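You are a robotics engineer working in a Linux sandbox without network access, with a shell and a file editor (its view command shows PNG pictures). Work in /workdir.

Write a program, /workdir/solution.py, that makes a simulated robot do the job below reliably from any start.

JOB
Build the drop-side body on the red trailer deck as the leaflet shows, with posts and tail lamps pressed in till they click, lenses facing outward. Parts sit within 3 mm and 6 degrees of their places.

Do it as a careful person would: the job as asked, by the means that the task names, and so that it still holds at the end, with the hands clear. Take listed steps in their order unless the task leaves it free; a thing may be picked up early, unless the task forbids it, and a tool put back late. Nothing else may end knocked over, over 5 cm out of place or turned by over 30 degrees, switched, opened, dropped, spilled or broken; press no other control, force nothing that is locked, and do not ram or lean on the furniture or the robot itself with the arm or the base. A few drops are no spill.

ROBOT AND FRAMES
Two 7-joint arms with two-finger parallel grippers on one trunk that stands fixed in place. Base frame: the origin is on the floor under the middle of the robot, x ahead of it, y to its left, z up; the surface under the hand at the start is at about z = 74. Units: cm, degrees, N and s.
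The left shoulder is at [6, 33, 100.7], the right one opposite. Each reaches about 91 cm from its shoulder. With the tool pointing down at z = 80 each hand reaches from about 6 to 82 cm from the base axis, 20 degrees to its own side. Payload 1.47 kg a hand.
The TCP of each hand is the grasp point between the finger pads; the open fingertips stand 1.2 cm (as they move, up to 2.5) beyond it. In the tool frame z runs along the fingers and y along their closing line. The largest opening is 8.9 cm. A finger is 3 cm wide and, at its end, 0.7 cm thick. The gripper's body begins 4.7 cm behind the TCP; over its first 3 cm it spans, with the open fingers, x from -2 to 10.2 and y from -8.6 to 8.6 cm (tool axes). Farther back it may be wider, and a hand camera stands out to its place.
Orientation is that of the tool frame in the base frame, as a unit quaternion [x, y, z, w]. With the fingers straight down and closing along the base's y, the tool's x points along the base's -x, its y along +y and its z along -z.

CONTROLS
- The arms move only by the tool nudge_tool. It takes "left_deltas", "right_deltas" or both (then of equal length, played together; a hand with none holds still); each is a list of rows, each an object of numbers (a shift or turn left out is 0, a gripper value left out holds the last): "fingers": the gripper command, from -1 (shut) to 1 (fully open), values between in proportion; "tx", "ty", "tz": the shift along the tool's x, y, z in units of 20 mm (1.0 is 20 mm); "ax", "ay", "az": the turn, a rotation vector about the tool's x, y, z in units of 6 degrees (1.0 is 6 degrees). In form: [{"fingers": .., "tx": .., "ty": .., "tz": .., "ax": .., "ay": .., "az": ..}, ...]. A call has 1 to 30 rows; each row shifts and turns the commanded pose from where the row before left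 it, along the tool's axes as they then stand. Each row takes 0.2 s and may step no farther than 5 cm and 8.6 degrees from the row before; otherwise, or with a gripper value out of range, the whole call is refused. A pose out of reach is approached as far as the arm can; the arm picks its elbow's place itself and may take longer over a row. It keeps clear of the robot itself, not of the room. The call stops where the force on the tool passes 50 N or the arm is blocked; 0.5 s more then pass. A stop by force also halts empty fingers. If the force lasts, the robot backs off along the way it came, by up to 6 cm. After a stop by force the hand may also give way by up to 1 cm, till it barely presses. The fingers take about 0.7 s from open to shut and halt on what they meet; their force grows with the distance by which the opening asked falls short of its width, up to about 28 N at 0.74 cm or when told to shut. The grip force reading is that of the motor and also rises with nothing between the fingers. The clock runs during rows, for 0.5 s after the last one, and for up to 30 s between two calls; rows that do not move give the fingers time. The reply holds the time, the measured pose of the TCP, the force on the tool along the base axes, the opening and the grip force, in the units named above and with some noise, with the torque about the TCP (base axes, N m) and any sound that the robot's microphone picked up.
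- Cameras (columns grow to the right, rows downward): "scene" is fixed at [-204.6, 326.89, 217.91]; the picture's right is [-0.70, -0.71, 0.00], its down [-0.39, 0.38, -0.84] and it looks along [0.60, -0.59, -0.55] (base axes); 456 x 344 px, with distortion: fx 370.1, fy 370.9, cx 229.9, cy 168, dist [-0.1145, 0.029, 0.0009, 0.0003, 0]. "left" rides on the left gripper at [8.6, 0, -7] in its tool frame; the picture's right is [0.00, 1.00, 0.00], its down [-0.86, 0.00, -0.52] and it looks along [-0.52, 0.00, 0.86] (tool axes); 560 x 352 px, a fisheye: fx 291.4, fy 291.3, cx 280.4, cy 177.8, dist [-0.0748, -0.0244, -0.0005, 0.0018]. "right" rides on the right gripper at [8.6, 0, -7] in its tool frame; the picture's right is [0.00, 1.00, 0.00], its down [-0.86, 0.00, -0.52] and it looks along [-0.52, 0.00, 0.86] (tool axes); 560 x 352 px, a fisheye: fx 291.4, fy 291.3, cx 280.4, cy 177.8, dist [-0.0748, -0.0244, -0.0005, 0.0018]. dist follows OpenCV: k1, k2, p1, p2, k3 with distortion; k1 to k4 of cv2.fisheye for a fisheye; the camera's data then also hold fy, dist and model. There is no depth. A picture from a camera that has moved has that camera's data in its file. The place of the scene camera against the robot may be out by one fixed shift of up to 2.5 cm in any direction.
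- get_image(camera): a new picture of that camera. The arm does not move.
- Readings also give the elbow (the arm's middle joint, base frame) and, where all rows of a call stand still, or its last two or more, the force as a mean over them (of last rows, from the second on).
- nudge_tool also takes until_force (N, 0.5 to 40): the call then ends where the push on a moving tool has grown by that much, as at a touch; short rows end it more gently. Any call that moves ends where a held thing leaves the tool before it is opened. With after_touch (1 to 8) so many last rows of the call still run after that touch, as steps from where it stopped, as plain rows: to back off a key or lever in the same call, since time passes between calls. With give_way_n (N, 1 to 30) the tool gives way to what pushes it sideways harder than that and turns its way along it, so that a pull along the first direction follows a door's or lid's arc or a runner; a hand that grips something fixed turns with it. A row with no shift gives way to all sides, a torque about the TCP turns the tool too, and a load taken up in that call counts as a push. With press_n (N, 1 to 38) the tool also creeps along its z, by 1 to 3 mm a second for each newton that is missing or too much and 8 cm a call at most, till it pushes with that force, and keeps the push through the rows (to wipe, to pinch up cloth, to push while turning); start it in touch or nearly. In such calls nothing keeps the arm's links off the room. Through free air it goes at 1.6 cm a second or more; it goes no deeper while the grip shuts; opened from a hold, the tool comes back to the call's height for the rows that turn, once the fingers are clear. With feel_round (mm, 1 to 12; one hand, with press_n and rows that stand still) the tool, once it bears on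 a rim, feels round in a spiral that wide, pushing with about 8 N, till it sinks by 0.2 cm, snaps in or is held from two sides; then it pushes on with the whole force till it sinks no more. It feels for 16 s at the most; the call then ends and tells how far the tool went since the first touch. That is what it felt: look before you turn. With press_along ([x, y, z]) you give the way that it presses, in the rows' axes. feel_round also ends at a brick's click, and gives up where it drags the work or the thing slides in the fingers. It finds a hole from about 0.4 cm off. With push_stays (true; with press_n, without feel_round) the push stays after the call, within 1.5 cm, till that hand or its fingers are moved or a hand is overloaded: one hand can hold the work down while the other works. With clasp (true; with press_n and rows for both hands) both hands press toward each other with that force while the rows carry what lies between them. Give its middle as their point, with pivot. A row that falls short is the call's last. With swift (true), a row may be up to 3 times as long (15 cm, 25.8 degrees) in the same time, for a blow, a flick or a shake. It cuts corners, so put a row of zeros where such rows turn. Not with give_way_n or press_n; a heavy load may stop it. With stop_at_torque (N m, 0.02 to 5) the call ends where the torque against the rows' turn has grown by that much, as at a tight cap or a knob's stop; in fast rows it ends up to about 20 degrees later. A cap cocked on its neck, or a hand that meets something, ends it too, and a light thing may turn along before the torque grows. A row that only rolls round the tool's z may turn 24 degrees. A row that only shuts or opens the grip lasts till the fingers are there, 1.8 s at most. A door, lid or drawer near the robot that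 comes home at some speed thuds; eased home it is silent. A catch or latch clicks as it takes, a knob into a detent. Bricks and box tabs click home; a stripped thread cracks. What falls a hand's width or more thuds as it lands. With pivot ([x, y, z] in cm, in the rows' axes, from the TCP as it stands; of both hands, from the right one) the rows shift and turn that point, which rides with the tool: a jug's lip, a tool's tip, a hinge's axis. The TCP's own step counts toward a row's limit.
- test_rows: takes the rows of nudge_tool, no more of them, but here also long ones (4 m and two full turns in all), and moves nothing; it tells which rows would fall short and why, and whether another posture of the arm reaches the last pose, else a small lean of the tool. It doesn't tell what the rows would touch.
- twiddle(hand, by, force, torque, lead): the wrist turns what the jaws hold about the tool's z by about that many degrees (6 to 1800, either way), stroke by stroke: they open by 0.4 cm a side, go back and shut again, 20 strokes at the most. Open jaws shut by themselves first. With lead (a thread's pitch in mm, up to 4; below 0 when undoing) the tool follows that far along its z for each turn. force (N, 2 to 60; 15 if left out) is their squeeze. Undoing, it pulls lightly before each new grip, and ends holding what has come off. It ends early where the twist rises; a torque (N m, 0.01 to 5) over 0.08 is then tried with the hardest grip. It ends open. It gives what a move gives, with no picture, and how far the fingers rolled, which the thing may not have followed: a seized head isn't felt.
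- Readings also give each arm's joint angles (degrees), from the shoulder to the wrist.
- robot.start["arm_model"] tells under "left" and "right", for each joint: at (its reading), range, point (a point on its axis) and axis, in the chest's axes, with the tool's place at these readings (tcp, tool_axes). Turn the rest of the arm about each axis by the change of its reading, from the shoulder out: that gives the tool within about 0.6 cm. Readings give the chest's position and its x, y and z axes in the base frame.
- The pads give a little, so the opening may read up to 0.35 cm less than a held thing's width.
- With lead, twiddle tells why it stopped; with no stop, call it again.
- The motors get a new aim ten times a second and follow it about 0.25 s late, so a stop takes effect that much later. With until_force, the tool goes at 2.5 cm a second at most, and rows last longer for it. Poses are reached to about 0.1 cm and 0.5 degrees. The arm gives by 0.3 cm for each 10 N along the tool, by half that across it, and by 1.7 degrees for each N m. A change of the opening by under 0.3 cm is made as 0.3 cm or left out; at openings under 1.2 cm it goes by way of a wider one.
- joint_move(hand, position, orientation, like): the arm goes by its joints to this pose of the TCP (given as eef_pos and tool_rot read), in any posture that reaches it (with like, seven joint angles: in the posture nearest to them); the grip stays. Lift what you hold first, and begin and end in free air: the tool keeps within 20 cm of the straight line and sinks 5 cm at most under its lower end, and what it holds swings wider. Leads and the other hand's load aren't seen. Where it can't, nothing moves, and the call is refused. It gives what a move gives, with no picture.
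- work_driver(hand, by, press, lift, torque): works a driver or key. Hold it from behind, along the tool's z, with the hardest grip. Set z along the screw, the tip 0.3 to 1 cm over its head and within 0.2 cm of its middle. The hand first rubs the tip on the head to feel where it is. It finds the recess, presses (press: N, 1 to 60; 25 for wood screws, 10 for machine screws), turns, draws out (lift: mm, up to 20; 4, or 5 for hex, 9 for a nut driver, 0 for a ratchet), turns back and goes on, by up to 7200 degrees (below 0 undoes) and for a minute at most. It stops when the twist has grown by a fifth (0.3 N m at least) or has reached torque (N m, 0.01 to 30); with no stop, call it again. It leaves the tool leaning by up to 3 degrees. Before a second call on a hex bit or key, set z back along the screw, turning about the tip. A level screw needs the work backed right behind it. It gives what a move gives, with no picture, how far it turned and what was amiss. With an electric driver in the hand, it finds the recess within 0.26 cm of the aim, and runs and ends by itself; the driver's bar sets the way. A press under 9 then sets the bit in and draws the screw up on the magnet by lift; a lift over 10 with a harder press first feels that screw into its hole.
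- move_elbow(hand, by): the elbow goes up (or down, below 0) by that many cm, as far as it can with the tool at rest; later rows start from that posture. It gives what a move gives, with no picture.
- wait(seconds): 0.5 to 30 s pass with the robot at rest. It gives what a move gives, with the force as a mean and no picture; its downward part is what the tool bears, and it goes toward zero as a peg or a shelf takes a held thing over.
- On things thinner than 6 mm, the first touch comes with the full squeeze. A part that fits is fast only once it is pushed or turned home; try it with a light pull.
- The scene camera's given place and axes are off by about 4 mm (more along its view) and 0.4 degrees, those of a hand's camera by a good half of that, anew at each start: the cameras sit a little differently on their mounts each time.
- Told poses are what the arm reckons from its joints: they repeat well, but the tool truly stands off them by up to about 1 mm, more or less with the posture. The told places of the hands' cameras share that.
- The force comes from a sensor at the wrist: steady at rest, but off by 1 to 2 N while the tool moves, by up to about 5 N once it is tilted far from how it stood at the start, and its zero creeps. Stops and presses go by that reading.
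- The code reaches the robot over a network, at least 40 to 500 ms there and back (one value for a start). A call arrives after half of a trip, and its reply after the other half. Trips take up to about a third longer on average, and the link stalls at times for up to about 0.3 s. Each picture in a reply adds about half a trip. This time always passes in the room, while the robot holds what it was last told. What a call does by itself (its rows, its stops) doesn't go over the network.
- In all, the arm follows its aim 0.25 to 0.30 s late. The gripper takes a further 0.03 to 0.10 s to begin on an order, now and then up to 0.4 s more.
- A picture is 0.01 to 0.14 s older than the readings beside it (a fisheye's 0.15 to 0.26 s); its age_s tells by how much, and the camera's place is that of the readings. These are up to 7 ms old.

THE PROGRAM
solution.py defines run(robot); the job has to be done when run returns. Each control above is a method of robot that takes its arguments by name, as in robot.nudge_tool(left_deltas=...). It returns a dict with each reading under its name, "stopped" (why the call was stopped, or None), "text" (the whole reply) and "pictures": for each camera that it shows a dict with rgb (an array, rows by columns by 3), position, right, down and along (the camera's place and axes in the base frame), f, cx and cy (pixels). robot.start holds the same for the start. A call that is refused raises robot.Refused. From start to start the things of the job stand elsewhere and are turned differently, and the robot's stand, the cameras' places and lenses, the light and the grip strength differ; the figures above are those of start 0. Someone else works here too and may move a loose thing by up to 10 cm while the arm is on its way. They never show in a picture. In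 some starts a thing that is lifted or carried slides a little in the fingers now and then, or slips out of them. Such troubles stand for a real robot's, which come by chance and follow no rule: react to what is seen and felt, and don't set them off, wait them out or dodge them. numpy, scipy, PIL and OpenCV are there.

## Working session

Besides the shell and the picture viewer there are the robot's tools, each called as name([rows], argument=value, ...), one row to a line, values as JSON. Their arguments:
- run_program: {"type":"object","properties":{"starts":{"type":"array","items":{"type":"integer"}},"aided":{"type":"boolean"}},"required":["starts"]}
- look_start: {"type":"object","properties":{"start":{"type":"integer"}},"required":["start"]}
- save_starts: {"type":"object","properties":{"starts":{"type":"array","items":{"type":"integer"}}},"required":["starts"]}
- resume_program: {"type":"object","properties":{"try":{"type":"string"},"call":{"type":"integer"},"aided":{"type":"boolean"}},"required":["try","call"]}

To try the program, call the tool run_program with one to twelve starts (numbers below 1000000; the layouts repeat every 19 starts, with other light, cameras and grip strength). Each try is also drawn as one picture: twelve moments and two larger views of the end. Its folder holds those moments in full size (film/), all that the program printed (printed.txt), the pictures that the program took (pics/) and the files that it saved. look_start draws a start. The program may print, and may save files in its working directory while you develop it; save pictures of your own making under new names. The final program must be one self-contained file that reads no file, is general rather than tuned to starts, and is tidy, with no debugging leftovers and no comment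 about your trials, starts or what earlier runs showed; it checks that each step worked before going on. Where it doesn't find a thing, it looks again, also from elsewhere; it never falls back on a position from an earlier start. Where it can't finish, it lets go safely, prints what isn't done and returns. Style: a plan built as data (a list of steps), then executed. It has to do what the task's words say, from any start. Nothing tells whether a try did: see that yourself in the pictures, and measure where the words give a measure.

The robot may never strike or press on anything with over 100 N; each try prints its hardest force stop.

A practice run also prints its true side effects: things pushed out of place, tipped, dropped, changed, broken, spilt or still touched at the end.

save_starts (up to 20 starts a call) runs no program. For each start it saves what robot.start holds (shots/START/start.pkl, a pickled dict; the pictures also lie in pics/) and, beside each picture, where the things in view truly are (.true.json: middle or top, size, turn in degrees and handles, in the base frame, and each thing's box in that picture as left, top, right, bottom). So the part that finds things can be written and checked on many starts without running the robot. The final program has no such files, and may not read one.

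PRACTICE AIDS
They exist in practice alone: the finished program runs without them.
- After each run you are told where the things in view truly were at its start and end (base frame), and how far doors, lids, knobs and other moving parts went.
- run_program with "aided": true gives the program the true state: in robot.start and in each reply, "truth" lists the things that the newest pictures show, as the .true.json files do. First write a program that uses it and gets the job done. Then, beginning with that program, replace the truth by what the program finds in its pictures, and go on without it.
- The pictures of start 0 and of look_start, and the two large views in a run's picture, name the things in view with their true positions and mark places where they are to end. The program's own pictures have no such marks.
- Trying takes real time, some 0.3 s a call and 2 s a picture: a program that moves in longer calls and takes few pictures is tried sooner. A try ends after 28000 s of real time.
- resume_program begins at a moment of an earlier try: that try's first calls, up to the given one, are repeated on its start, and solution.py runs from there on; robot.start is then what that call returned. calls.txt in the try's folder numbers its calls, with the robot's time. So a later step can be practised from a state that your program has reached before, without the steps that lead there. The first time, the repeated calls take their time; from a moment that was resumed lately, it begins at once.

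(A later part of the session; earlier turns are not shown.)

run_program(starts=[66,3,12,17], aided=true)

```text
start 66: the program ran to its end; ended at 1560 s after 702 calls; force stops 0; side effects: none; picture: runs/035_start66/film.png
truly, at the start (base frame, cm): trailer deck middle [42.4, -16.0, 76.3], turned -132.0 degrees; side panel middle [63.6, 19.1, 77.1], turned -92.0 degrees; side panel middle [66.9, 19.0, 77.1], turned -92.0 degrees; side panel middle [70.2, 18.9, 77.1], turned -92.0 degrees; side panel middle [73.5, 18.8, 77.1], turned -92.0 degrees; striped tailgate middle [76.8, 18.7, 77.1], turned -92.0 degrees; headboard middle [80.1, 18.6, 78.2], turned -92.0 degrees; roof bow middle [48.1, -50.0, 79.0], turned -121.0 degrees; roof bow middle [51.6, -52.1, 79.0], turned -121.0 degrees; roof bow middle [55.0, -54.2, 79.0], turned -121.0 degrees; ridge pole middle [73.8, -24.4, 77.4], turned -99.0 degrees; model toolbox middle [78.2, 0.7, 75.5], turned -59.0 degrees; model fire extinguisher middle [60.7, 32.8, 76.1], turned -48.0 degrees; body post middle [72.1, -48.8, 78.5], turned -122.0 degrees; body post middle [76.1, -51.3, 78.5], turned -122.0 degrees; body post middle [69.5, -52.9, 78.5], turned -122.0 degrees
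truly, at the end (base frame, cm): trailer deck middle [42.4, -16.0, 76.3], turned -132.0 degrees; side panel middle [41.4, -5.0, 80.9], turned -131.0 degrees; side panel middle [30.7, -17.0, 80.9], turned 48.0 degrees; side panel middle [53.3, -15.7, 80.9], turned 48.0 degrees; side panel middle [42.7, -27.7, 80.9], turned -132.0 degrees; striped tailgate middle [31.5, -28.3, 80.9], turned -41.0 degrees; headboard middle [52.6, -4.3, 82.0], turned -41.0 degrees; roof bow middle [52.7, -4.3, 87.8], turned -41.0 degrees; roof bow middle [42.1, -16.3, 87.8], turned 138.0 degrees; roof bow middle [31.5, -28.4, 87.8], turned -42.0 degrees; ridge pole middle [42.2, -16.3, 91.2], turned 48.0 degrees; model toolbox middle [53.5, 0.3, 79.3], turned -131.0 degrees; model fire extinguisher middle [58.7, -4.4, 79.9], turned -68.0 degrees; body post middle [48.0, -21.6, 81.1], turned -131.0 degrees; body post middle [25.5, -23.0, 81.1], turned 48.0 degrees; body post middle [58.6, -9.7, 81.1], turned -131.0 degrees
The side panel has come loose.
Trying again: the side panel was not where it had been
The fire extinguisher has come loose.
The toolbox has come loose.

start 3: the program ran to its end; ended at 1151 s after 539 calls; force stops 0; side effects: none; picture: runs/035_start3/film.png
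truly, at the start (base frame, cm): trailer deck middle [44.8, -4.8, 76.3], turned 88.0 degrees; side panel middle [59.8, 20.6, 77.1], turned -91.0 degrees; side panel middle [63.1, 20.5, 77.1], turned -91.0 degrees; side panel middle [66.4, 20.4, 77.1], turned -91.0 degrees; side panel middle [69.7, 20.4, 77.1], turned -91.0 degrees; striped tailgate middle [73.0, 20.3, 77.1], turned -91.0 degrees; headboard middle [76.3, 20.2, 78.2], turned -91.0 degrees; roof bow middle [48.6, -45.3, 79.0], turned -69.0 degrees; roof bow middle [52.3, -43.8, 79.0], turned -69.0 degrees; roof bow middle [56.0, -42.3, 79.0], turned -69.0 degrees; ridge pole middle [74.5, -10.6, 77.4], turned -94.0 degrees; model toolbox middle [53.8, 32.2, 75.5], turned -103.0 degrees; model fire extinguisher middle [67.1, 37.3, 76.1], turned -157.0 degrees; body post middle [74.6, -34.6, 78.5], turned -119.0 degrees; body post middle [78.8, -37.0, 78.5], turned -119.0 degrees; body post middle [72.2, -38.9, 78.5], turned -119.0 degrees
truly, at the end (base frame, cm): trailer deck middle [44.8, -4.8, 76.3], turned 88.0 degrees; side panel middle [52.5, -12.7, 80.9], turned -92.0 degrees; side panel middle [53.1, 3.4, 80.9], turned -92.0 degrees; side panel middle [37.1, 4.0, 80.9], turned -92.0 degrees; side panel middle [36.6, -12.0, 80.9], turned 88.0 degrees; striped tailgate middle [45.4, 11.7, 80.9], turned 178.0 degrees; headboard middle [44.3, -20.3, 82.0], turned -2.0 degrees; roof bow middle [44.2, -20.4, 87.8], turned -2.0 degrees; roof bow middle [52.3, -43.8, 79.0], turned -69.0 degrees; roof bow middle [56.0, -42.3, 79.0], turned -69.0 degrees; ridge pole middle [74.5, -10.6, 77.4], turned -94.0 degrees; model toolbox middle [43.3, 3.9, 80.1], turned -94.0 degrees; model fire extinguisher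 middle [45.3, 3.7, 83.8], turned -33.0 degrees; body post middle [53.4, 11.3, 81.1], turned -3.0 degrees; body post middle [36.2, -20.0, 81.1], turned 178.0 degrees; body post middle [52.8, -4.6, 81.1], turned -2.0 degrees
The side panel has come loose.
The fire extinguisher has come loose.
Stopped: no hand can bring a fire extinguisher to its place.
Not done: 1 x fire extinguisher.
Not done: 2 x roof bow.
Not done: 1 x ridge pole.

start 12: the program ran to its end; ended at 1073 s after 505 calls; force stops 0; side effects: none; picture: runs/035_start12/film.png
truly, at the start (base frame, cm): trailer deck middle [44.7, -7.3, 76.3], turned 32.0 degrees; side panel middle [63.9, 29.8, 77.1], turned -97.0 degrees; side panel middle [67.2, 29.4, 77.1], turned -97.0 degrees; side panel middle [70.4, 29.0, 77.1], turned -97.0 degrees; side panel middle [73.7, 28.6, 77.1], turned -97.0 degrees; striped tailgate middle [77.0, 28.2, 77.1], turned -97.0 degrees; headboard middle [80.3, 27.8, 78.2], turned -97.0 degrees; roof bow middle [49.8, -41.0, 79.0], turned -108.0 degrees; roof bow middle [53.6, -42.2, 79.0], turned -108.0 degrees; roof bow middle [57.4, -43.4, 79.0], turned -108.0 degrees; ridge pole middle [74.8, -6.9, 77.4], turned -97.0 degrees; model toolbox middle [54.1, 44.5, 75.5], turned -169.0 degrees; model fire extinguisher middle [88.3, 27.4, 76.1], turned -99.0 degrees; body post middle [68.6, -30.9, 78.5], turned -92.0 degrees; body post middle [73.4, -31.0, 78.5], turned -92.0 degrees; body post middle [68.5, -35.7, 78.5], turned -92.0 degrees
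truly, at the end (base frame, cm): trailer deck middle [44.6, -7.3, 76.3], turned 32.0 degrees; side panel middle [41.0, 14.5, 76.3], turned 32.0 degrees; side panel middle [33.9, -4.5, 80.9], turned -148.0 degrees; side panel middle [56.0, -9.6, 80.9], turned 32.0 degrees; side panel middle [47.5, 4.0, 80.9], turned 32.0 degrees; striped tailgate middle [58.5, 1.5, 80.9], turned -58.0 degrees; headboard middle [76.2, 27.3, 78.2], turned -102.0 degrees; roof bow middle [49.8, -41.0, 79.0], turned -108.0 degrees; roof bow middle [53.6, -42.2, 79.0], turned -108.0 degrees; roof bow middle [57.4, -43.4, 79.0], turned -108.0 degrees; ridge pole middle [74.8, -6.9, 77.4], turned -97.0 degrees; model toolbox middle [51.4, -3.1, 80.1], turned -149.0 degrees; model fire extinguisher middle [25.7, -13.8, 79.9], turned -68.0 degrees; body post middle [62.8, -5.3, 81.1], turned 121.0 degrees; body post middle [35.7, -22.3, 81.1], turned -58.0 degrees; body post middle [40.8, -0.2, 81.1], turned 122.0 degrees
Trying again: the panel comb was not where it had been
Trying again: the panel comb was not where it had been
Trying again: the fingers missed the tailgate
Trying again: the fingers missed the tailgate
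The side panel has come loose.
Trying again: the side panel was not where it had been
Stopped: no hand can bring a side panel to its place.
Not done: 1 x side panel.
Not done: 1 x headboard.
Not done: 3 x roof bow.
Not done: 1 x ridge pole.

start 17: the program ran to its end; ended at 1392 s after 621 calls; force stops 0; side effects: none; picture: runs/035_start17/film.png
truly, at the start (base frame, cm): trailer deck middle [45.5, -23.6, 76.3], turned 177.0 degrees; side panel middle [63.3, 19.4, 77.1], turned -83.0 degrees; side panel middle [66.6, 19.8, 77.1], turned -83.0 degrees; side panel middle [69.9, 20.2, 77.1], turned -83.0 degrees; side panel middle [73.2, 20.6, 77.1], turned -83.0 degrees; striped tailgate middle [76.4, 21.0, 77.1], turned -83.0 degrees; headboard middle [79.7, 21.4, 78.2], turned -83.0 degrees; roof bow middle [52.7, -49.9, 79.0], turned -74.0 degrees; roof bow middle [56.5, -48.8, 79.0], turned -74.0 degrees; roof bow middle [60.3, -47.7, 79.0], turned -74.0 degrees; ridge pole middle [71.7, -16.8, 77.4], turned -94.0 degrees; model toolbox middle [38.3, -9.6, 75.5], turned 89.0 degrees; model fire extinguisher middle [40.1, 8.8, 76.1], turned -86.0 degrees; body post middle [71.7, -41.6, 78.5], turned -75.0 degrees; body post middle [76.3, -40.3, 78.5], turned -75.0 degrees; body post middle [72.9, -46.2, 78.5], turned -75.0 degrees
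truly, at the end (base frame, cm): trailer deck middle [45.5, -23.6, 76.3], turned 177.0 degrees; side panel middle [37.5, -15.2, 80.9], turned 177.0 degrees; side panel middle [53.4, -16.0, 80.9], turned -3.0 degrees; side panel middle [52.5, -32.0, 80.9], turned -3.0 degrees; side panel middle [36.6, -31.1, 80.9], turned -3.0 degrees; striped tailgate middle [29.0, -22.6, 80.9], turned -93.0 degrees; headboard middle [61.0, -24.6, 82.0], turned -93.0 degrees; roof bow middle [61.0, -24.4, 87.8], turned -93.0 degrees; roof bow middle [45.0, -23.5, 87.8], turned 87.0 degrees; roof bow middle [60.3, -47.7, 79.0], turned -74.0 degrees; ridge pole middle [71.7, -16.8, 77.4], turned -94.0 degrees; model toolbox middle [49.5, 1.3, 75.5], turned 177.0 degrees; model fire extinguisher middle [64.8, -29.3, 79.9], turned -149.0 degrees; body post middle [61.4, -16.5, 81.1], turned 87.0 degrees; body post middle [44.6, -31.6, 81.1], turned -93.0 degrees; body post middle [60.5, -32.5, 81.1], turned 87.0 degrees
Trying again: the fingers missed the tail lamp
Trying again: the tail lamp was not where it had been
Trying again: the tail lamp is not in its place
The side panel has come loose.
Trying again: the side panel slipped out of the fingers
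Trying again: the right hand met something on its way
Trying again: the right hand met something on its way
Trying again: the right hand met something on its way
Trying again: the right hand met something on its way
Trying again: the right hand met something on its way
Trying again: the right hand met something on its way
Trying again: the right hand met something on its way
Stopped: no hand can bring a fire extinguisher to its place.
Not done: 1 x fire extinguisher.
Not done: 1 x roof bow.
Not done: 1 x ridge pole.
```

```bash
cd /workdir && mv dev/knock.txt dev/knock.off; for s in 66 3 12 17; do echo "=== $s"; grep -E "KNOCK|INSPECT|inspect (toolbox|fire)|STUCK|TROUBLE|FOUND|cannot" runs/035_start$s/log.txt | cut -c1-140; done
```

```text
=== 66
KNOCK toolbox
INSPECT
  inspect toolbox 0.52 44 [-0.03 0.03 0.00 -0.02 -0.05 0.13]
  inspect fire extinguisher 0.88 10 [-0.05 0.01 0.00 -0.03 -0.01 -0.00]
KNOCK side panel
INSPECT
  inspect toolbox 0.30 32 [0.12 -0.08 -0.03 0.10 0.08 0.05]
  inspect toolbox 0.20 31 [0.11 -0.00 -0.02 0.00 0.08 0.01]
  inspect toolbox 0.25 18 [0.07 -0.00 -0.02 0.03 0.05 0.12]
  inspect toolbox 0.52 44 [-0.03 0.03 0.00 -0.02 -0.05 0.12]
  inspect fire extinguisher 0.86 11 [-0.05 0.02 0.00 -0.04 -0.02 0.00]
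  FOUND [36.23 11.43 78.25] up [-0.36 0.54 0.76] NoneType truth ('[-0.23 -0.33 -1.95]', 0)
  TROUBLE the side panel was not where it had been
  FOUND [35.97 11.09 76.24] up [-0.01 0.01 1.00] NoneType truth ('[0.03 0.01 0.06]', 0)
INSPECT
  inspect toolbox 0.18 30 [0.12 0.00 -0.03 0.00 0.08 0.01]
  inspect toolbox 0.10 28 [-0.00 -0.01 0.00 0.01 -0.01 0.01]
  inspect toolbox 0.52 44 [-0.03 0.02 0.00 -0.02 -0.04 -0.00]
  inspect fire extinguisher 0.86 11 [-0.04 0.02 0.00 -0.03 -0.01 -0.00]
KNOCK fire extinguisher
INSPECT
  inspect toolbox 0.18 17 [0.08 0.00 -0.01 0.01 0.04 0.04]
  inspect toolbox 0.00 0 [-0.00 0.00 0.00 -0.00 0.00 -0.00]
  inspect toolbox 0.46 40 [-0.03 -0.14 0.00 0.16 -0.05 -0.13]
  inspect toolbox 0.51 31 [-0.20 -0.05 -0.01 0.05 -0.19 -0.09]
  inspect fire extinguisher 0.18 11 [-0.01 -0.02 -0.00 -0.00 -0.00 0.00]
  inspect fire extinguisher 0.11 5 [0.00 0.00 0.00 -0.00 0.00 0.00]
  inspect fire extinguisher 0.46 4 [0.02 0.00 -0.00 0.00 -0.01 0.00]
  inspect fire extinguisher 0.10 6 [-0.00 -0.01 0.00 0.00 -0.01 -0.00]
  inspect fire extinguisher 0.25 9 [-0.01 0.01 0.00 -0.00 -0.01 0.00]
  inspect fire extinguisher 0.26 8 [-0.02 0.00 0.00 -0.01 -0.03 -0.00]
  inspect fire extinguisher 0.00 1 [0.00 -0.00 -0.00 0.00 0.00 -0.00]
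  FOUND [43.29 10.05 74.61] up [-1.00 0.00 0.00] NoneType truth ('[0.01 -0.05 -0.01]', 91)
INSPECT
  inspect toolbox 0.15 17 [0.07 -0.00 -0.01 0.00 0.03 0.03]
  inspect toolbox 0.48 0 [-0.00 -0.00 0.00 0.00 0.00 0.00]
  inspect toolbox 0.45 39 [-0.04 -0.13 0.00 0.15 -0.05 -0.17]
  inspect toolbox 0.44 31 [-0.20 -0.04 -0.01 0.04 -0.18 -0.12]
  inspect toolbox 0.45 28 [0.19 0.02 -0.01 -0.02 0.19 -0.02]
  inspect toolbox 0.08 14 [0.01 -0.00 -0.00 -0.01 0.02 -0.08]
  inspect fire extinguisher 0.88 10 [-0.08 -0.01 0.00 0.02 -0.09 -0.00]
  FOUND [37.60 5.66 75.53] up [0.00 0.00 1.00] NoneType truth ('[0.00 0.04 -0.03]', 0)
INSPECT
  inspect toolbox 0.79 16 [-0.06 -0.04 0.01 -0.02 -0.04 -0.13]
  inspect fire extinguisher 0.48 6 [-0.02 0.02 0.01 0.02 0.01 0.00]
  inspect fire extinguisher 0.53 1 [-0.00 0.00 0.00 -0.01 -0.00 -0.00]
  inspect fire extinguisher 0.81 10 [0.07 -0.02 0.00 -0.02 0.06 -0.00]
INSPECT
  inspect toolbox 0.81 23 [-0.12 -0.02 0.03 0.02 -0.09 -0.12]
  inspect fire extinguisher 0.67 3 [-0.01 0.01 0.00 0.00 0.01 0.00]
  inspect fire extinguisher 0.50 1 [-0.00 0.01 0.00 -0.01 -0.00 -0.00]
  inspect fire extinguisher 0.80 10 [0.02 -0.04 0.00 0.03 0.02 -0.00]
=== 3
KNOCK toolbox
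INSPECT
  inspect toolbox 0.51 44 [-0.02 0.02 0.00 -0.02 -0.02 0.40]
  inspect fire extinguisher 0.95 11 [0.02 -0.05 -0.01 0.04 0.00 0.00]
KNOCK side panel
INSPECT
  inspect toolbox 0.45 27 [0.23 0.00 -0.02 0.01 0.23 0.21]
  inspect toolbox 0.29 32 [0.06 -0.05 -0.01 -0.04 0.06 0.01]
  inspect toolbox 0.15 31 [-0.01 -0.06 -0.00 -0.05 -0.00 0.04]
  inspect toolbox 0.52 44 [-0.03 0.01 0.00 -0.01 -0.02 0.15]
  inspect fire extinguisher 0.96 10 [0.03 -0.05 -0.01 0.03 -0.02 -0.00]
  FOUND [42.02 29.38 76.03] up [0.00 -0.02 1.00] NoneType truth ('[-0.02 -0.18 0.27]', 0)
INSPECT
  inspect toolbox 0.17 26 [0.05 -0.00 -0.01 0.00 0.04 0.01]
  inspect toolbox 0.52 44 [-0.03 -0.00 0.00 -0.01 -0.03 0.10]
  inspect fire extinguisher 0.95 10 [0.02 -0.07 -0.01 0.06 0.03 -0.00]
KNOCK fire extinguisher
INSPECT
  inspect toolbox 0.10 12 [0.01 0.00 -0.00 -0.01 0.01 -0.02]
  inspect toolbox 0.36 38 [-0.09 0.03 0.00 -0.03 -0.11 -0.09]
  inspect toolbox 0.51 30 [0.13 0.02 -0.01 -0.03 0.16 -0.23]
  inspect fire extinguisher 0.26 6 [0.02 0.01 0.00 -0.00 0.02 0.00]
  inspect fire extinguisher 0.18 8 [0.02 -0.00 -0.00 0.01 0.01 0.00]
  inspect fire extinguisher 0.31 6 [-0.01 -0.01 -0.00 -0.00 0.01 0.00]
  inspect fire extinguisher 0.00 4 [0.00 0.00 0.00 -0.00 -0.00 -0.00]
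  inspect fire extinguisher 0.19 8 [-0.01 -0.01 0.00 0.01 -0.01 0.00]
  inspect fire extinguisher 0.27 6 [-0.00 0.01 -0.00 -0.00 -0.00 0.00]
  inspect fire extinguisher 0.10 14 [-0.01 0.01 -0.00 0.01 0.00 -0.00]
  FOUND [52.20 -13.70 79.25] up [-0.80 0.44 -0.40] NoneType truth ('[-6.90 17.40 4.55]', 0)
=== 12
KNOCK toolbox
INSPECT
  inspect toolbox 0.61 37 [-0.01 -0.05 0.00 0.05 -0.01 0.00]
  inspect fire extinguisher 0.87 8 [-0.00 -0.01 -0.00 0.01 -0.01 -0.00]
  TROUBLE the panel comb was not where it had been
  FOUND [68.14 28.84 75.10] up [0.00 0.00 1.00] NoneType truth None
INSPECT
  inspect toolbox 0.27 30 [0.14 -0.03 -0.03 -0.02 0.10 0.05]
  inspect toolbox 0.59 37 [-0.01 -0.02 0.00 0.02 -0.01 0.31]
  inspect fire extinguisher 0.95 7 [0.00 0.00 0.00 0.00 -0.03 0.00]
  TROUBLE the panel comb was not where it had been
  FOUND [68.06 28.94 75.10] up [0.00 0.00 1.00] NoneType truth None
INSPECT
  inspect toolbox 0.27 30 [0.14 -0.05 -0.03 -0.04 0.10 0.03]
  inspect toolbox 0.59 37 [-0.03 -0.03 0.00 0.03 -0.03 0.09]
  inspect fire extinguisher 0.97 7 [0.01 0.01 0.00 0.00 -0.02 -0.00]
  TROUBLE the fingers missed the tailgate
  TROUBLE the fingers missed the tailgate
KNOCK side panel
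INSPECT
  inspect toolbox 0.26 27 [0.14 0.00 -0.01 0.01 0.13 0.14]
  inspect toolbox 0.12 31 [0.00 -0.03 -0.00 -0.03 -0.00 0.00]
  inspect toolbox 0.25 32 [0.15 -0.04 -0.03 0.05 0.10 -0.01]
  inspect toolbox 0.55 37 [-0.02 -0.02 0.00 0.02 -0.01 -0.12]
  inspect fire extinguisher 0.92 6 [0.02 0.00 0.00 0.00 -0.03 0.00]
  FOUND [32.80 -18.45 87.10] up [0.88 -0.47 0.02] NoneType truth ('[1.10 13.95 -6.20]', 0)
  TROUBLE the side panel was not where it had been
  FOUND [91.14 8.81 75.31] up [0.12 0.99 -0.06] NoneType truth ('[-35.14 -18.41 5.59]', 0)
=== 17
  TROUBLE the fingers missed the tail lamp
  TROUBLE the tail lamp was not where it had been
  FOUND [48.38 23.50 74.60] up [1.00 0.00 0.00] NoneType truth None
INSPECT
  TROUBLE the tail lamp is not in its place
  FOUND [24.02 -27.75 79.33] up [1.00 0.02 -0.08] NoneType truth ('[0.08 -0.05 -0.13]', 90)
INSPECT
KNOCK toolbox
INSPECT
  inspect toolbox 0.54 44 [-0.02 0.00 -0.00 0.01 -0.02 0.05]
  inspect fire extinguisher 0.92 10 [-0.02 0.01 0.00 0.01 -0.03 -0.00]
KNOCK side panel
INSPECT
  inspect toolbox 0.31 33 [0.04 0.03 -0.02 0.02 -0.02 0.03]
  inspect toolbox 0.19 25 [0.00 -0.03 -0.00 -0.01 -0.00 0.01]
  inspect toolbox 0.19 25 [0.01 -0.06 -0.00 0.04 0.01 -0.09]
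  inspect toolbox 0.54 44 [-0.03 -0.00 -0.00 0.01 -0.03 0.22]
  inspect fire extinguisher 0.90 10 [-0.04 0.04 0.01 -0.02 0.00 -0.00]
  FOUND [40.81 1.49 77.92] up [0.22 0.03 0.97] NoneType truth ('[0.09 -0.09 -0.02]', 13)
  TROUBLE the side panel slipped out of the fingers
  FOUND [38.83 2.75 74.30] up [0.00 1.00 0.00] NoneType truth ('[0.17 0.05 0.00]', 88)
  TROUBLE there is no clear way for the right hand
INSPECT
  inspect toolbox 0.16 27 [0.04 -0.00 -0.02 0.01 0.01 0.01]
  inspect toolbox 0.54 44 [-0.01 0.02 -0.00 -0.02 -0.01 0.24]
  inspect fire extinguisher 0.86 10 [-0.02 0.03 0.00 -0.02 0.00 0.00]
KNOCK fire extinguisher
  TROUBLE the right hand met something on its way
  TROUBLE the right hand met something on its way
  TROUBLE the right hand met something on its way
  TROUBLE the right hand met something on its way
  TROUBLE the right hand met something on its way
  TROUBLE the right hand met something on its way
  TROUBLE the right hand met something on its way
```

```bash
cd /workdir && wc -l src/*.py && cat src/65_scout.py
```

```text
   300 src/10_geometry.py
   144 src/20_shapes.py
   209 src/25_kinds.py
   269 src/30_vision.py
   326 src/35_search.py
    50 src/37_calibration.py
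   182 src/40_arms.py
    86 src/50_bench.py
   306 src/60_routes.py
    69 src/62_travel.py
   345 src/65_scout.py
   308 src/70_builder.py
  2594 total


# ---------------------------------------------------------------- looking

FROM_ABOVE = ((0, 31), (90, 25), (-90, 25), (-150, 10))  # bearings from the shoulder's side, and leans
ASLANT = ((0, 5), (80, 10))
RESTING = (0.5, 0.5, 0.03, 0.05, 0.05, 3.0)  # the freedoms of a thing on the table
SINKING = (0.06, 0.02, 0.25, 0.2, 1.5, 0.2)  # and those of a part between the fingers
SEATED = (0.15, 0.15, 0.1, 1.0, 1.0, 1.5)  # those of a fitted part
SLIDING = (0.45, 0.05, 0.45, 0.5, 4.0, 0.5)
SURE, LIKELY, FAINT = 0.3, 0.19, 0.04  # merits of a sighting


def gaze(arm, point, span, bearing, lean):
    """The tool's pose from which its camera looks at the point from so far away."""
    tool = turn(z=bearing) @ turn(y=lean) @ DOWN
    camera = tool @ arm.mount
    return moved(tool, np.asarray(point) - span * camera[:3, 2] - camera[:3, 3])


def level(T, rests):
    """The pose nearest to T in which the thing lies exactly as in one of these rests."""
    rest = min((rest for rest, _ in rests), key=lambda rest: np.linalg.norm(rest[2] - T[2]))
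    return pose((T[0, 3], T[1, 3], rest[2, 3]), (turn(z=heading(T @ inverse(rest))) @ rest)[:3, :3])


def square(centre, half):
    """An area of the table around a point."""
    return centre[:2] + [(-half, -half), (half, half)]


class Scout:
    """Keeps the bench true to what the cameras show."""

    def __init__(self, bench, pilot):
        self.bench, self.pilot, self.clutter = bench, pilot, None

    def glance(self, arm, tool):
        """A view from this pose, in which the hand's load counts as part of the fingers."""
        if arm.partner.load is None:
            self.pilot.park(arm.partner)
        if arm.load is None and arm.opening < WIDE_OPEN - 0.5:
            if hand_body(WIDE_OPEN).at(arm.T).touches(self.pilot.room_for(arm), 1.0):
                self.pilot.travel(arm, tool)
            arm.set_fingers(WIDE_OPEN)
        self.pilot.travel(arm, tool)
        view = arm.look()
        if arm.load is not None:
            view.fingers = Solids.join([view.fingers, arm.load.kind.shape.solids.at(arm.load.T)])
        return view

    def look_around(self, arm, point, span, angles=FROM_ABOVE):
        """Views of a point from several sides, each from as near as the hand can get."""
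        inward = (arm.kinematics.shoulder - point) * (1, 1, 0)
        body, views = Body.join([arm.body, hand_body(WIDE_OPEN)]), []
        for bearing, lean in angles:
            bearing += np.degrees(np.arctan2(inward[1], inward[0]))
            retreats = sorted(itertools.product(range(0, 31, 3), (0, 6, 12), (0, 5, 10, 16)), key=sum)
            tools = [gaze(arm, point + pull * unit(inward) + (0, aside, 0), span + back, bearing, lean)
                     for pull, aside, back in retreats]
            room = self.bench.room(without=[arm.load])
            free = (tool for tool, strain in zip(tools, arm.kinematics.solve(tools)[1])
                    if strain < 15 and not body.at(tool).touches(room, 4.0))
            with suppress(Trouble):
                views += [self.glance(arm, tool) for tool in itertools.islice(free, 1)]
        return views

    def side_view(self, arm, part, leans=(31, 10)):
        """A view across a long part, which shows both of its ends."""
        inward = arm.kinematics.shoulder - part.centre
        bearing = (heading(part.T) - np.degrees(np.arctan2(inward[1], inward[0]))) % 180 - 90
        for lean in leans:
            for view in self.look_around(arm, part.centre, 25, [(bearing, lean)]):
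                return view
        raise Trouble("there is no view of the %s" % part.kind.name)

    def flank_view(self, arm, part):
        """A slanting view of either flank of a long part that the other hand holds."""
        options = sorted(itertools.product((0, 5, 11), (0, -20, 20, -40, 40), (-20, -5, -35), (90, -90)),
                         key=lambda option: option[0] + abs(option[1]) / 5 + abs(option[2] + 20) / 5)
        tools = [gaze(arm, part.centre, 25 + back, heading(part.T) + side + askew, lean)
                 for back, askew, lean, side in options]
        room, body = self.pilot.room_for(arm), hand_body(WIDE_OPEN)
        free = (tool for tool, strain in zip(tools, arm.kinematics.solve(tools)[1])
                if strain < 15 and not body.at(tool).touches(room, 3.0))
        for tool in itertools.islice(free, 4):
            with suppress(Trouble):
                return self.glance(arm, tool)
        raise Trouble("there is no view of the %s" % part.kind.name)

    def overview(self, span=44):
        """Views that cover the whole work area."""
        views = []
        for arm in self.bench.arms:
            for x, y, lean in ((66, 36, 22), (58, 8, 31)):
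                with suppress(Trouble):
                    views.append(self.glance(arm, gaze(arm, (x, y * arm.side, TABLE_Z), span, 180, lean)))
        return views

    def locate(self, sightings, shape, views, area, sure, likely):
        """The best sighting's pose, or None.  Unless it is sure, it gets closer looks, which join the views."""
        doubted = []
        for fit in sightings(views, area) if views else []:
            centre = carry(fit.T, shape.centre)
            if fit.merit > sure:
                return fit.T
            if fit.merit > FAINT and len(doubted) < 3 and all(np.linalg.norm(centre - place) > 5 for place in doubted):
                doubted.append(centre)
                views += self.look_around(self.scout_for(centre), centre, 23, ASLANT)
                closer = sightings(best_views(views, centre, 4), square(centre, 8 + 1.5 * shape.radius))
                fit = max([fit.doubted(0.8)] + closer, key=lambda fit: fit.merit)
                if fit.merit > likely:
                    return fit.T
        return None

    def discover(self, kind, views):
        """Adds a thing of this kind to the bench; the list of views grows if it takes more looks."""
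        def sightings(views, area):
            return search(ColourMap(views, self.bench.solids(), area), shape, rests, kind.colours)

        shape = Shape.group([(kind.shape, np.eye(4))] + [(part.shape, T) for part, T in kind.load])
        for rests, span in ((kind.lying(TABLE_Z)[:1], 38), (kind.lying(TABLE_Z), 50), (kind.lying(TABLE_Z), None)):
            T = self.locate(sightings, shape, views, WORK_AREA, SURE, LIKELY)
            if T is not None:
                return self.bench.add(kind, level(T, rests))
            views += self.overview(span) if span else []
        raise Impasse("the %s is nowhere to be seen" % kind.name)

    def survey(self, pictures):
        """Finds the deck, calibrates the cameras on it, and then finds everything else."""
        bench = self.bench
        views = [View(arm.hand, pictures[arm.hand], arm.T, arm.mount, arm.balance) for arm in bench.arms]
        views += self.overview()
        deck = bench.deck = self.discover(DECK, views)
        close = [view for arm in bench.arms[::-1] for view in self.look_around(arm, deck.T[:3, 3], 29)]
        others = Solids.join([TABLE, DECK.shape.solids.subset(slice(3)).at(deck.T)])
        freedom = (0.3, 0.3, 0.03, 0.1, 0.1, 0.5)
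        right_way_round = max((deck.T @ side for side in BOTH_SIDES),
                              key=lambda T: verify(LEDGES, T, freedom, views + close, others, (5, 3, 2)).support)
        T, mounts = calibrate(right_way_round, close)
        deck.put(T, None)
        for viewer in views + bench.arms:
            viewer.mount = mounts.get(viewer.hand, viewer.mount)
        views += close
        for kind in (COMB, POST_BLOCK, BOW_RACK, POLE_REST):
            self.discover(kind, views)
        bench.add(LEAFLET, find_leaflet(views, bench.solids()).T)
        bench.clutter = Clutter(views, bench.solids()).pieces()
        for kind in (TOOLBOX, LAMP, LAMP, EXTINGUISHER, LAMP_BLOCK):
            self.discover(kind, views)
        self.clutter = Clutter(views, bench.solids())
        bench.clutter = self.clutter.pieces()

    def scout_for(self, point):
        """The arm that is to look at a point: the one that is busy anyway, else the nearer one."""
        return min(self.bench.arms, key=lambda arm: (arm.load is None, np.linalg.norm(arm.kinematics.shoulder - point)))

    def find_again(self, thing):
        """Searches for a thing that has been moved or dropped: first nearby, then all over the table."""
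        def sightings(views, area):
            return search(ColourMap(views, known, area), shape, rests, kind.colours, tumbled=kind.entry > 0)

        bench, kind, shape = self.bench, thing.kind, self.bench.shape_of(thing)
        known = bench.scenery(without=bench.family(thing) + [arm.load for arm in bench.arms])
        centre = np.r_[thing.centre[:2], TABLE_Z + 2]
        views = self.look_around(self.scout_for(centre), centre, 32, FROM_ABOVE[:3])
        if thing.socket:
            holder, local = thing.socket
            fit = verify(shape, holder.T @ local, (0.3, 0.3, 0.3, 2, 2, 3), views, known, (5, 3, 2))
            taken = any(other.kind is kind and distance(other.T, fit.T) < 1 for other in bench.others([thing]))
            if not taken and fit.merit > LIKELY and fit.good(0.45 if kind is POLE else 0.6):
                return thing.put(fit.T, holder)
        rests = [rest for height in (bench.floors(centre) if kind.entry else [TABLE_Z]) for rest in kind.lying(height)]
        nearby = square(centre, 16 + shape.radius)
        for area, span, likely in ((nearby, 44, SURE), (WORK_AREA, 36, SURE), (WORK_AREA, None, LIKELY)):
            T = self.locate(sightings, shape, views, area, np.inf if kind.entry else SURE, likely)
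            if T is not None:
                if distance(T, thing.T) < 0.5:
                    thing.clarity *= 0.7
                flat = level(T, rests)
                leans = kind.entry and shape.offset(flat, T) > 0.3
                return self.note_place(thing, T if leans else flat, views)
            views += self.overview(span) if span else []
        raise Impasse("the %s is nowhere to be seen" % kind.name)

    def note_place(self, thing, T, views):
        """Puts a thing where it was found, and learns what room it has.  A standing panel is seen from the side."""
        if thing.kind.marks:
            T = max((T, T @ UPSIDE_DOWN), key=lambda T: T[:3, 2] @ thing.T[:3, 2])
        thing.put(T, None)
        for view in views:
            self.clutter.carve(view, self.bench.solids())
        self.bench.clutter = self.clutter.pieces()
        views = best_views(views, thing.centre, 4)
        if thing.kind.marks and abs(T[2, 1]) < 0.7:
            with suppress(Trouble):
                views.append(self.side_view(self.scout_for(thing.centre), thing, (-15, 0)))
        self.turn_upright(thing, views)

    def turn_upright(self, thing, views):
        """A loose panel's outline does not tell its top from its foot; its markings do."""
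        if thing.kind.marks and uprightness(thing.kind, thing.T, [self.sight(view, thing) for view in views]) < -0.02:
            thing.put(thing.T @ UPSIDE_DOWN, thing.parent)

    def sight(self, view, thing):
        """A view with all that it shows besides this thing and what that bears."""
        partner = next(arm for arm in self.bench.arms if arm.hand != view.hand)
        return view, Solids.join([self.bench.solids(without=self.bench.family(thing)), view.fingers, partner.solids])

    def refit(self, view, thing, freedom, pivot, reaches=(6, 3, 2), offset=np.eye(4)):
        """The fit, in one view, of a thing with all that it bears."""
        shape, sight = self.bench.shape_of(thing), self.sight(view, thing)
        fit = fit_shape(shape, thing.T @ pivot @ offset @ inverse(pivot), freedom, [sight], reaches, pivot)
        if thing.kind is POLE:  # only its caps tell where it lies lengthwise, and its gleaming outline is faint
            along = cap_offset(fit.T, *sight)
            if abs(along) > 0.45:
                fit = fit_shape(shape, fit.T @ shift(along), freedom, [sight], reaches, pivot)
            fit.support *= 1.35
        return fit

    def is_there(self, view, part, fit, support):
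        """Whether the view shows both the edges and the colours of a part where a fit has it."""
        return fit.good(support) and colour_agreement(part.kind.shape, fit.T, [self.sight(view, part)])[0] > 0.5

    def confirm(self, view, thing, point):
        """Corrects the pose of a thing on the table around a point of it.  If it is gone, calls the move off."""
        fit = self.refit(view, thing, RESTING, inverse(thing.T) @ pose(point), (12, 6, 3, 2))
        if thing.kind.entry and thing.kind is not POLE:
            known = Solids.join([self.bench.solids(without=[thing]), view.fingers])
            rest = shift(*-thing.T[:2, 3]) @ thing.T
            colour_map = ColourMap([view], known, square(point, 5))
            rivals = search(colour_map, thing.kind.shape, [(rest, 360)], thing.kind.colours, 4)
            rivals = [rival for rival in rivals if rival.support > fit.support + 0.03 and rival.good()]
            fit = max([fit] + rivals, key=lambda fit: fit.support)
        if not fit.good(thing.clarity):
            thing.lose()
            raise Trouble("the %s was not where it had been" % thing.kind.name)
        before = thing.T
        thing.put(thing.kind.twin_near(fit.T, before), thing.parent)
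        self.turn_upright(thing, [view])
        if thing.kind.shape.offset(thing.T, before) > 1.0:
            raise Trouble("the %s lies otherwise than it seemed" % thing.kind.name)

    def confirm_part(self, view, part):
        """The same for a part wherever it is: loose, in a holder, on the deck or in the other hand."""
        if part.parent is None:
            return self.confirm(view, part, part.centre)
        if isinstance(part.parent, Thing):
            self.confirm(view, part.parent, part.centre)
        elif not self.refit(view, part, (0.3, 0.15, 0.05, 0.5, 0.5, 2), pose(part.kind.shape.centre)).good(0.5):
            self.refit_load(view, part.parent)
        freedom = (0.02 if part.kind is POLE else 0.3, 0.15, 0.05, 0.5, 0.5, 2)
        fit = self.refit(view, part, freedom, pose(part.kind.shape.centre))
        if fit.good(0.4):
            part.put(fit.T, part.parent)
        elif isinstance(part.parent, Thing):
            part.lose()
            raise Trouble("the %s was not in its place" % part.kind.name)

    def swung_fits(self, view, arm, support):
        """What a wide search finds for a part that has slid or swung between the fingers."""
        slips = [shift(x, 0, z) @ turn(y=angle)
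                 for x, z in ((0, 0), (-0.8, 0.6), (0.8, 0.6)) for angle in range(-35, 36, 7)]
        fits = [self.refit(view, arm.load, SLIDING, arm.grip.tool, (9, 5, 3, 2), slip) for slip in slips]
        return [fit for fit in fits if self.is_there(view, arm.load, fit, support)]

    def refit_load(self, view, arm):
        """Corrects the pose of a part that has sunk between the fingers by its weight; True if it may have moved."""
        part, tool = arm.load, arm.grip.tool
        slopes = {max(-20, round(np.degrees(np.arctan2(-T[2, 0], -T[2, 2])), -1)) for T in (arm.T, arm.took_at)}
        fits = [self.refit(view, part, SINKING, tool @ turn(y=slope), offset=shift(z=drop))
                for slope in slopes for drop in (0, 0.35, 0.7, 1.1)]
        unclear = not any(fit.good(0.5) for fit in fits)
        if unclear and not part.kind.is_long:
            fits += self.swung_fits(view, arm, 0.55)
        slips = [(fit, six_of(inverse(part.T @ tool) @ fit.T @ tool)) for fit in fits if fit.good(0.4)]
        if not slips:
            return True
        _, slip = max(slips, key=lambda option: option[0].support - 0.3 * np.linalg.norm(option[1][:3]))
        slid = np.linalg.norm(slip[:3]) > 0.25 or abs(slip[4]) > 2.5
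        part.put(part.T @ tool @ twist(slip if slid else 0.3 * slip) @ inverse(tool), arm)
        return slid or unclear

    def confirm_load(self, view, arm, in_doubt=False):
        """Checks how a part sits in the hand.  A long one is seen only edge on: in doubt, the other hand looks."""
        if (self.refit_load(view, arm) or in_doubt) and arm.load.kind.is_long:
            self.confirm_from_side(arm)

    def confirm_from_side(self, arm):
        """Corrects the pose of a held part by a view of the other hand, which the deck ties to this one's."""
        part, deck = arm.load, self.bench.deck
        with suppress(Trouble):
            view = self.flank_view(arm.partner, part)
            seen = self.refit(view, deck, (0.3, 0.3, 0.2, 0.2, 0.2, 1), inverse(deck.T) @ pose(part.centre))
            if seen.good(0.45, 60):
                view.tool = deck.T @ inverse(seen.T) @ view.tool
            fit = self.refit(view, part, SLIDING, arm.grip.tool, (12, 8, 5, 3, 2))
            if not fit.good(0.6):
                fit = max([fit] + self.swung_fits(view, arm, fit.support + 0.05), key=lambda fit: fit.support)
            if self.is_there(view, part, fit, 0.45):
                part.put(fit.T, arm)
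        self.pilot.park(arm.partner)
        if part.lost:
            raise Trouble("the %s slipped out of the fingers" % part.kind.name)

    def misfit(self, view, part):
        """How far a part is off the pose that it should have, in cm and degrees.  Corrects that pose."""
        self.confirm(view, part.parent or part, part.centre)
        should, pivot = part.T, pose(part.kind.shape.centre)
        if part.kind is POLE:
            fit = self.refit(view, part, (0.8, 0.3, 0.1, 1.5, 1.5, 2), pivot, (10, 6, 3, 2))
        else:
            fit = self.refit(view, part, (0.1, 0.25, 0.2, 1.5, 1.5, 2), pivot)
        if not self.is_there(view, part, fit, 0.35):
            part.lose()
            raise Trouble("the %s is not in its place" % part.kind.name)
        part.put(fit.T, part.parent)
        off = (inverse(should @ pivot) @ fit.T @ pivot)[:3, 3]
        return np.linalg.norm(off * (1, 0.3, 0.3) if part.kind is POLE else off), angle_between(fit.T, should)

    def sightings_on_seat(self, part, views):
        """Fits of a part on its seat, view by view: first in the given views, then in new ones, which join them."""
        def closer_views():
            for angles in FROM_ABOVE:
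                for view in self.look_around(self.scout_for(part.centre), part.centre, 27, [angles]):
                    self.confirm(view, self.bench.deck, part.centre)
                    views.append(view)
                    yield view

        for view in itertools.chain(best_views(views, part.centre, 3), closer_views()):
            yield self.refit(view, part, SEATED, pose(part.kind.shape.centre), (4, 3, 2))

    def inspect(self):
        """Looks the trailer over.  A part that is not clicked in counts as lost if no view shows it on its seat."""
        views = []
        for part in [thing for thing in self.bench.things if thing.seat is not None and not thing.kind.clicks]:
            in_sight = False
            for fit in self.sightings_on_seat(part, views):
                in_sight |= fit.good(0.0)
                if fit.good(0.5):
                    break
            else:
                if in_sight:
                    print("The %s has come loose." % part.kind.name)
                    part.lose()
```

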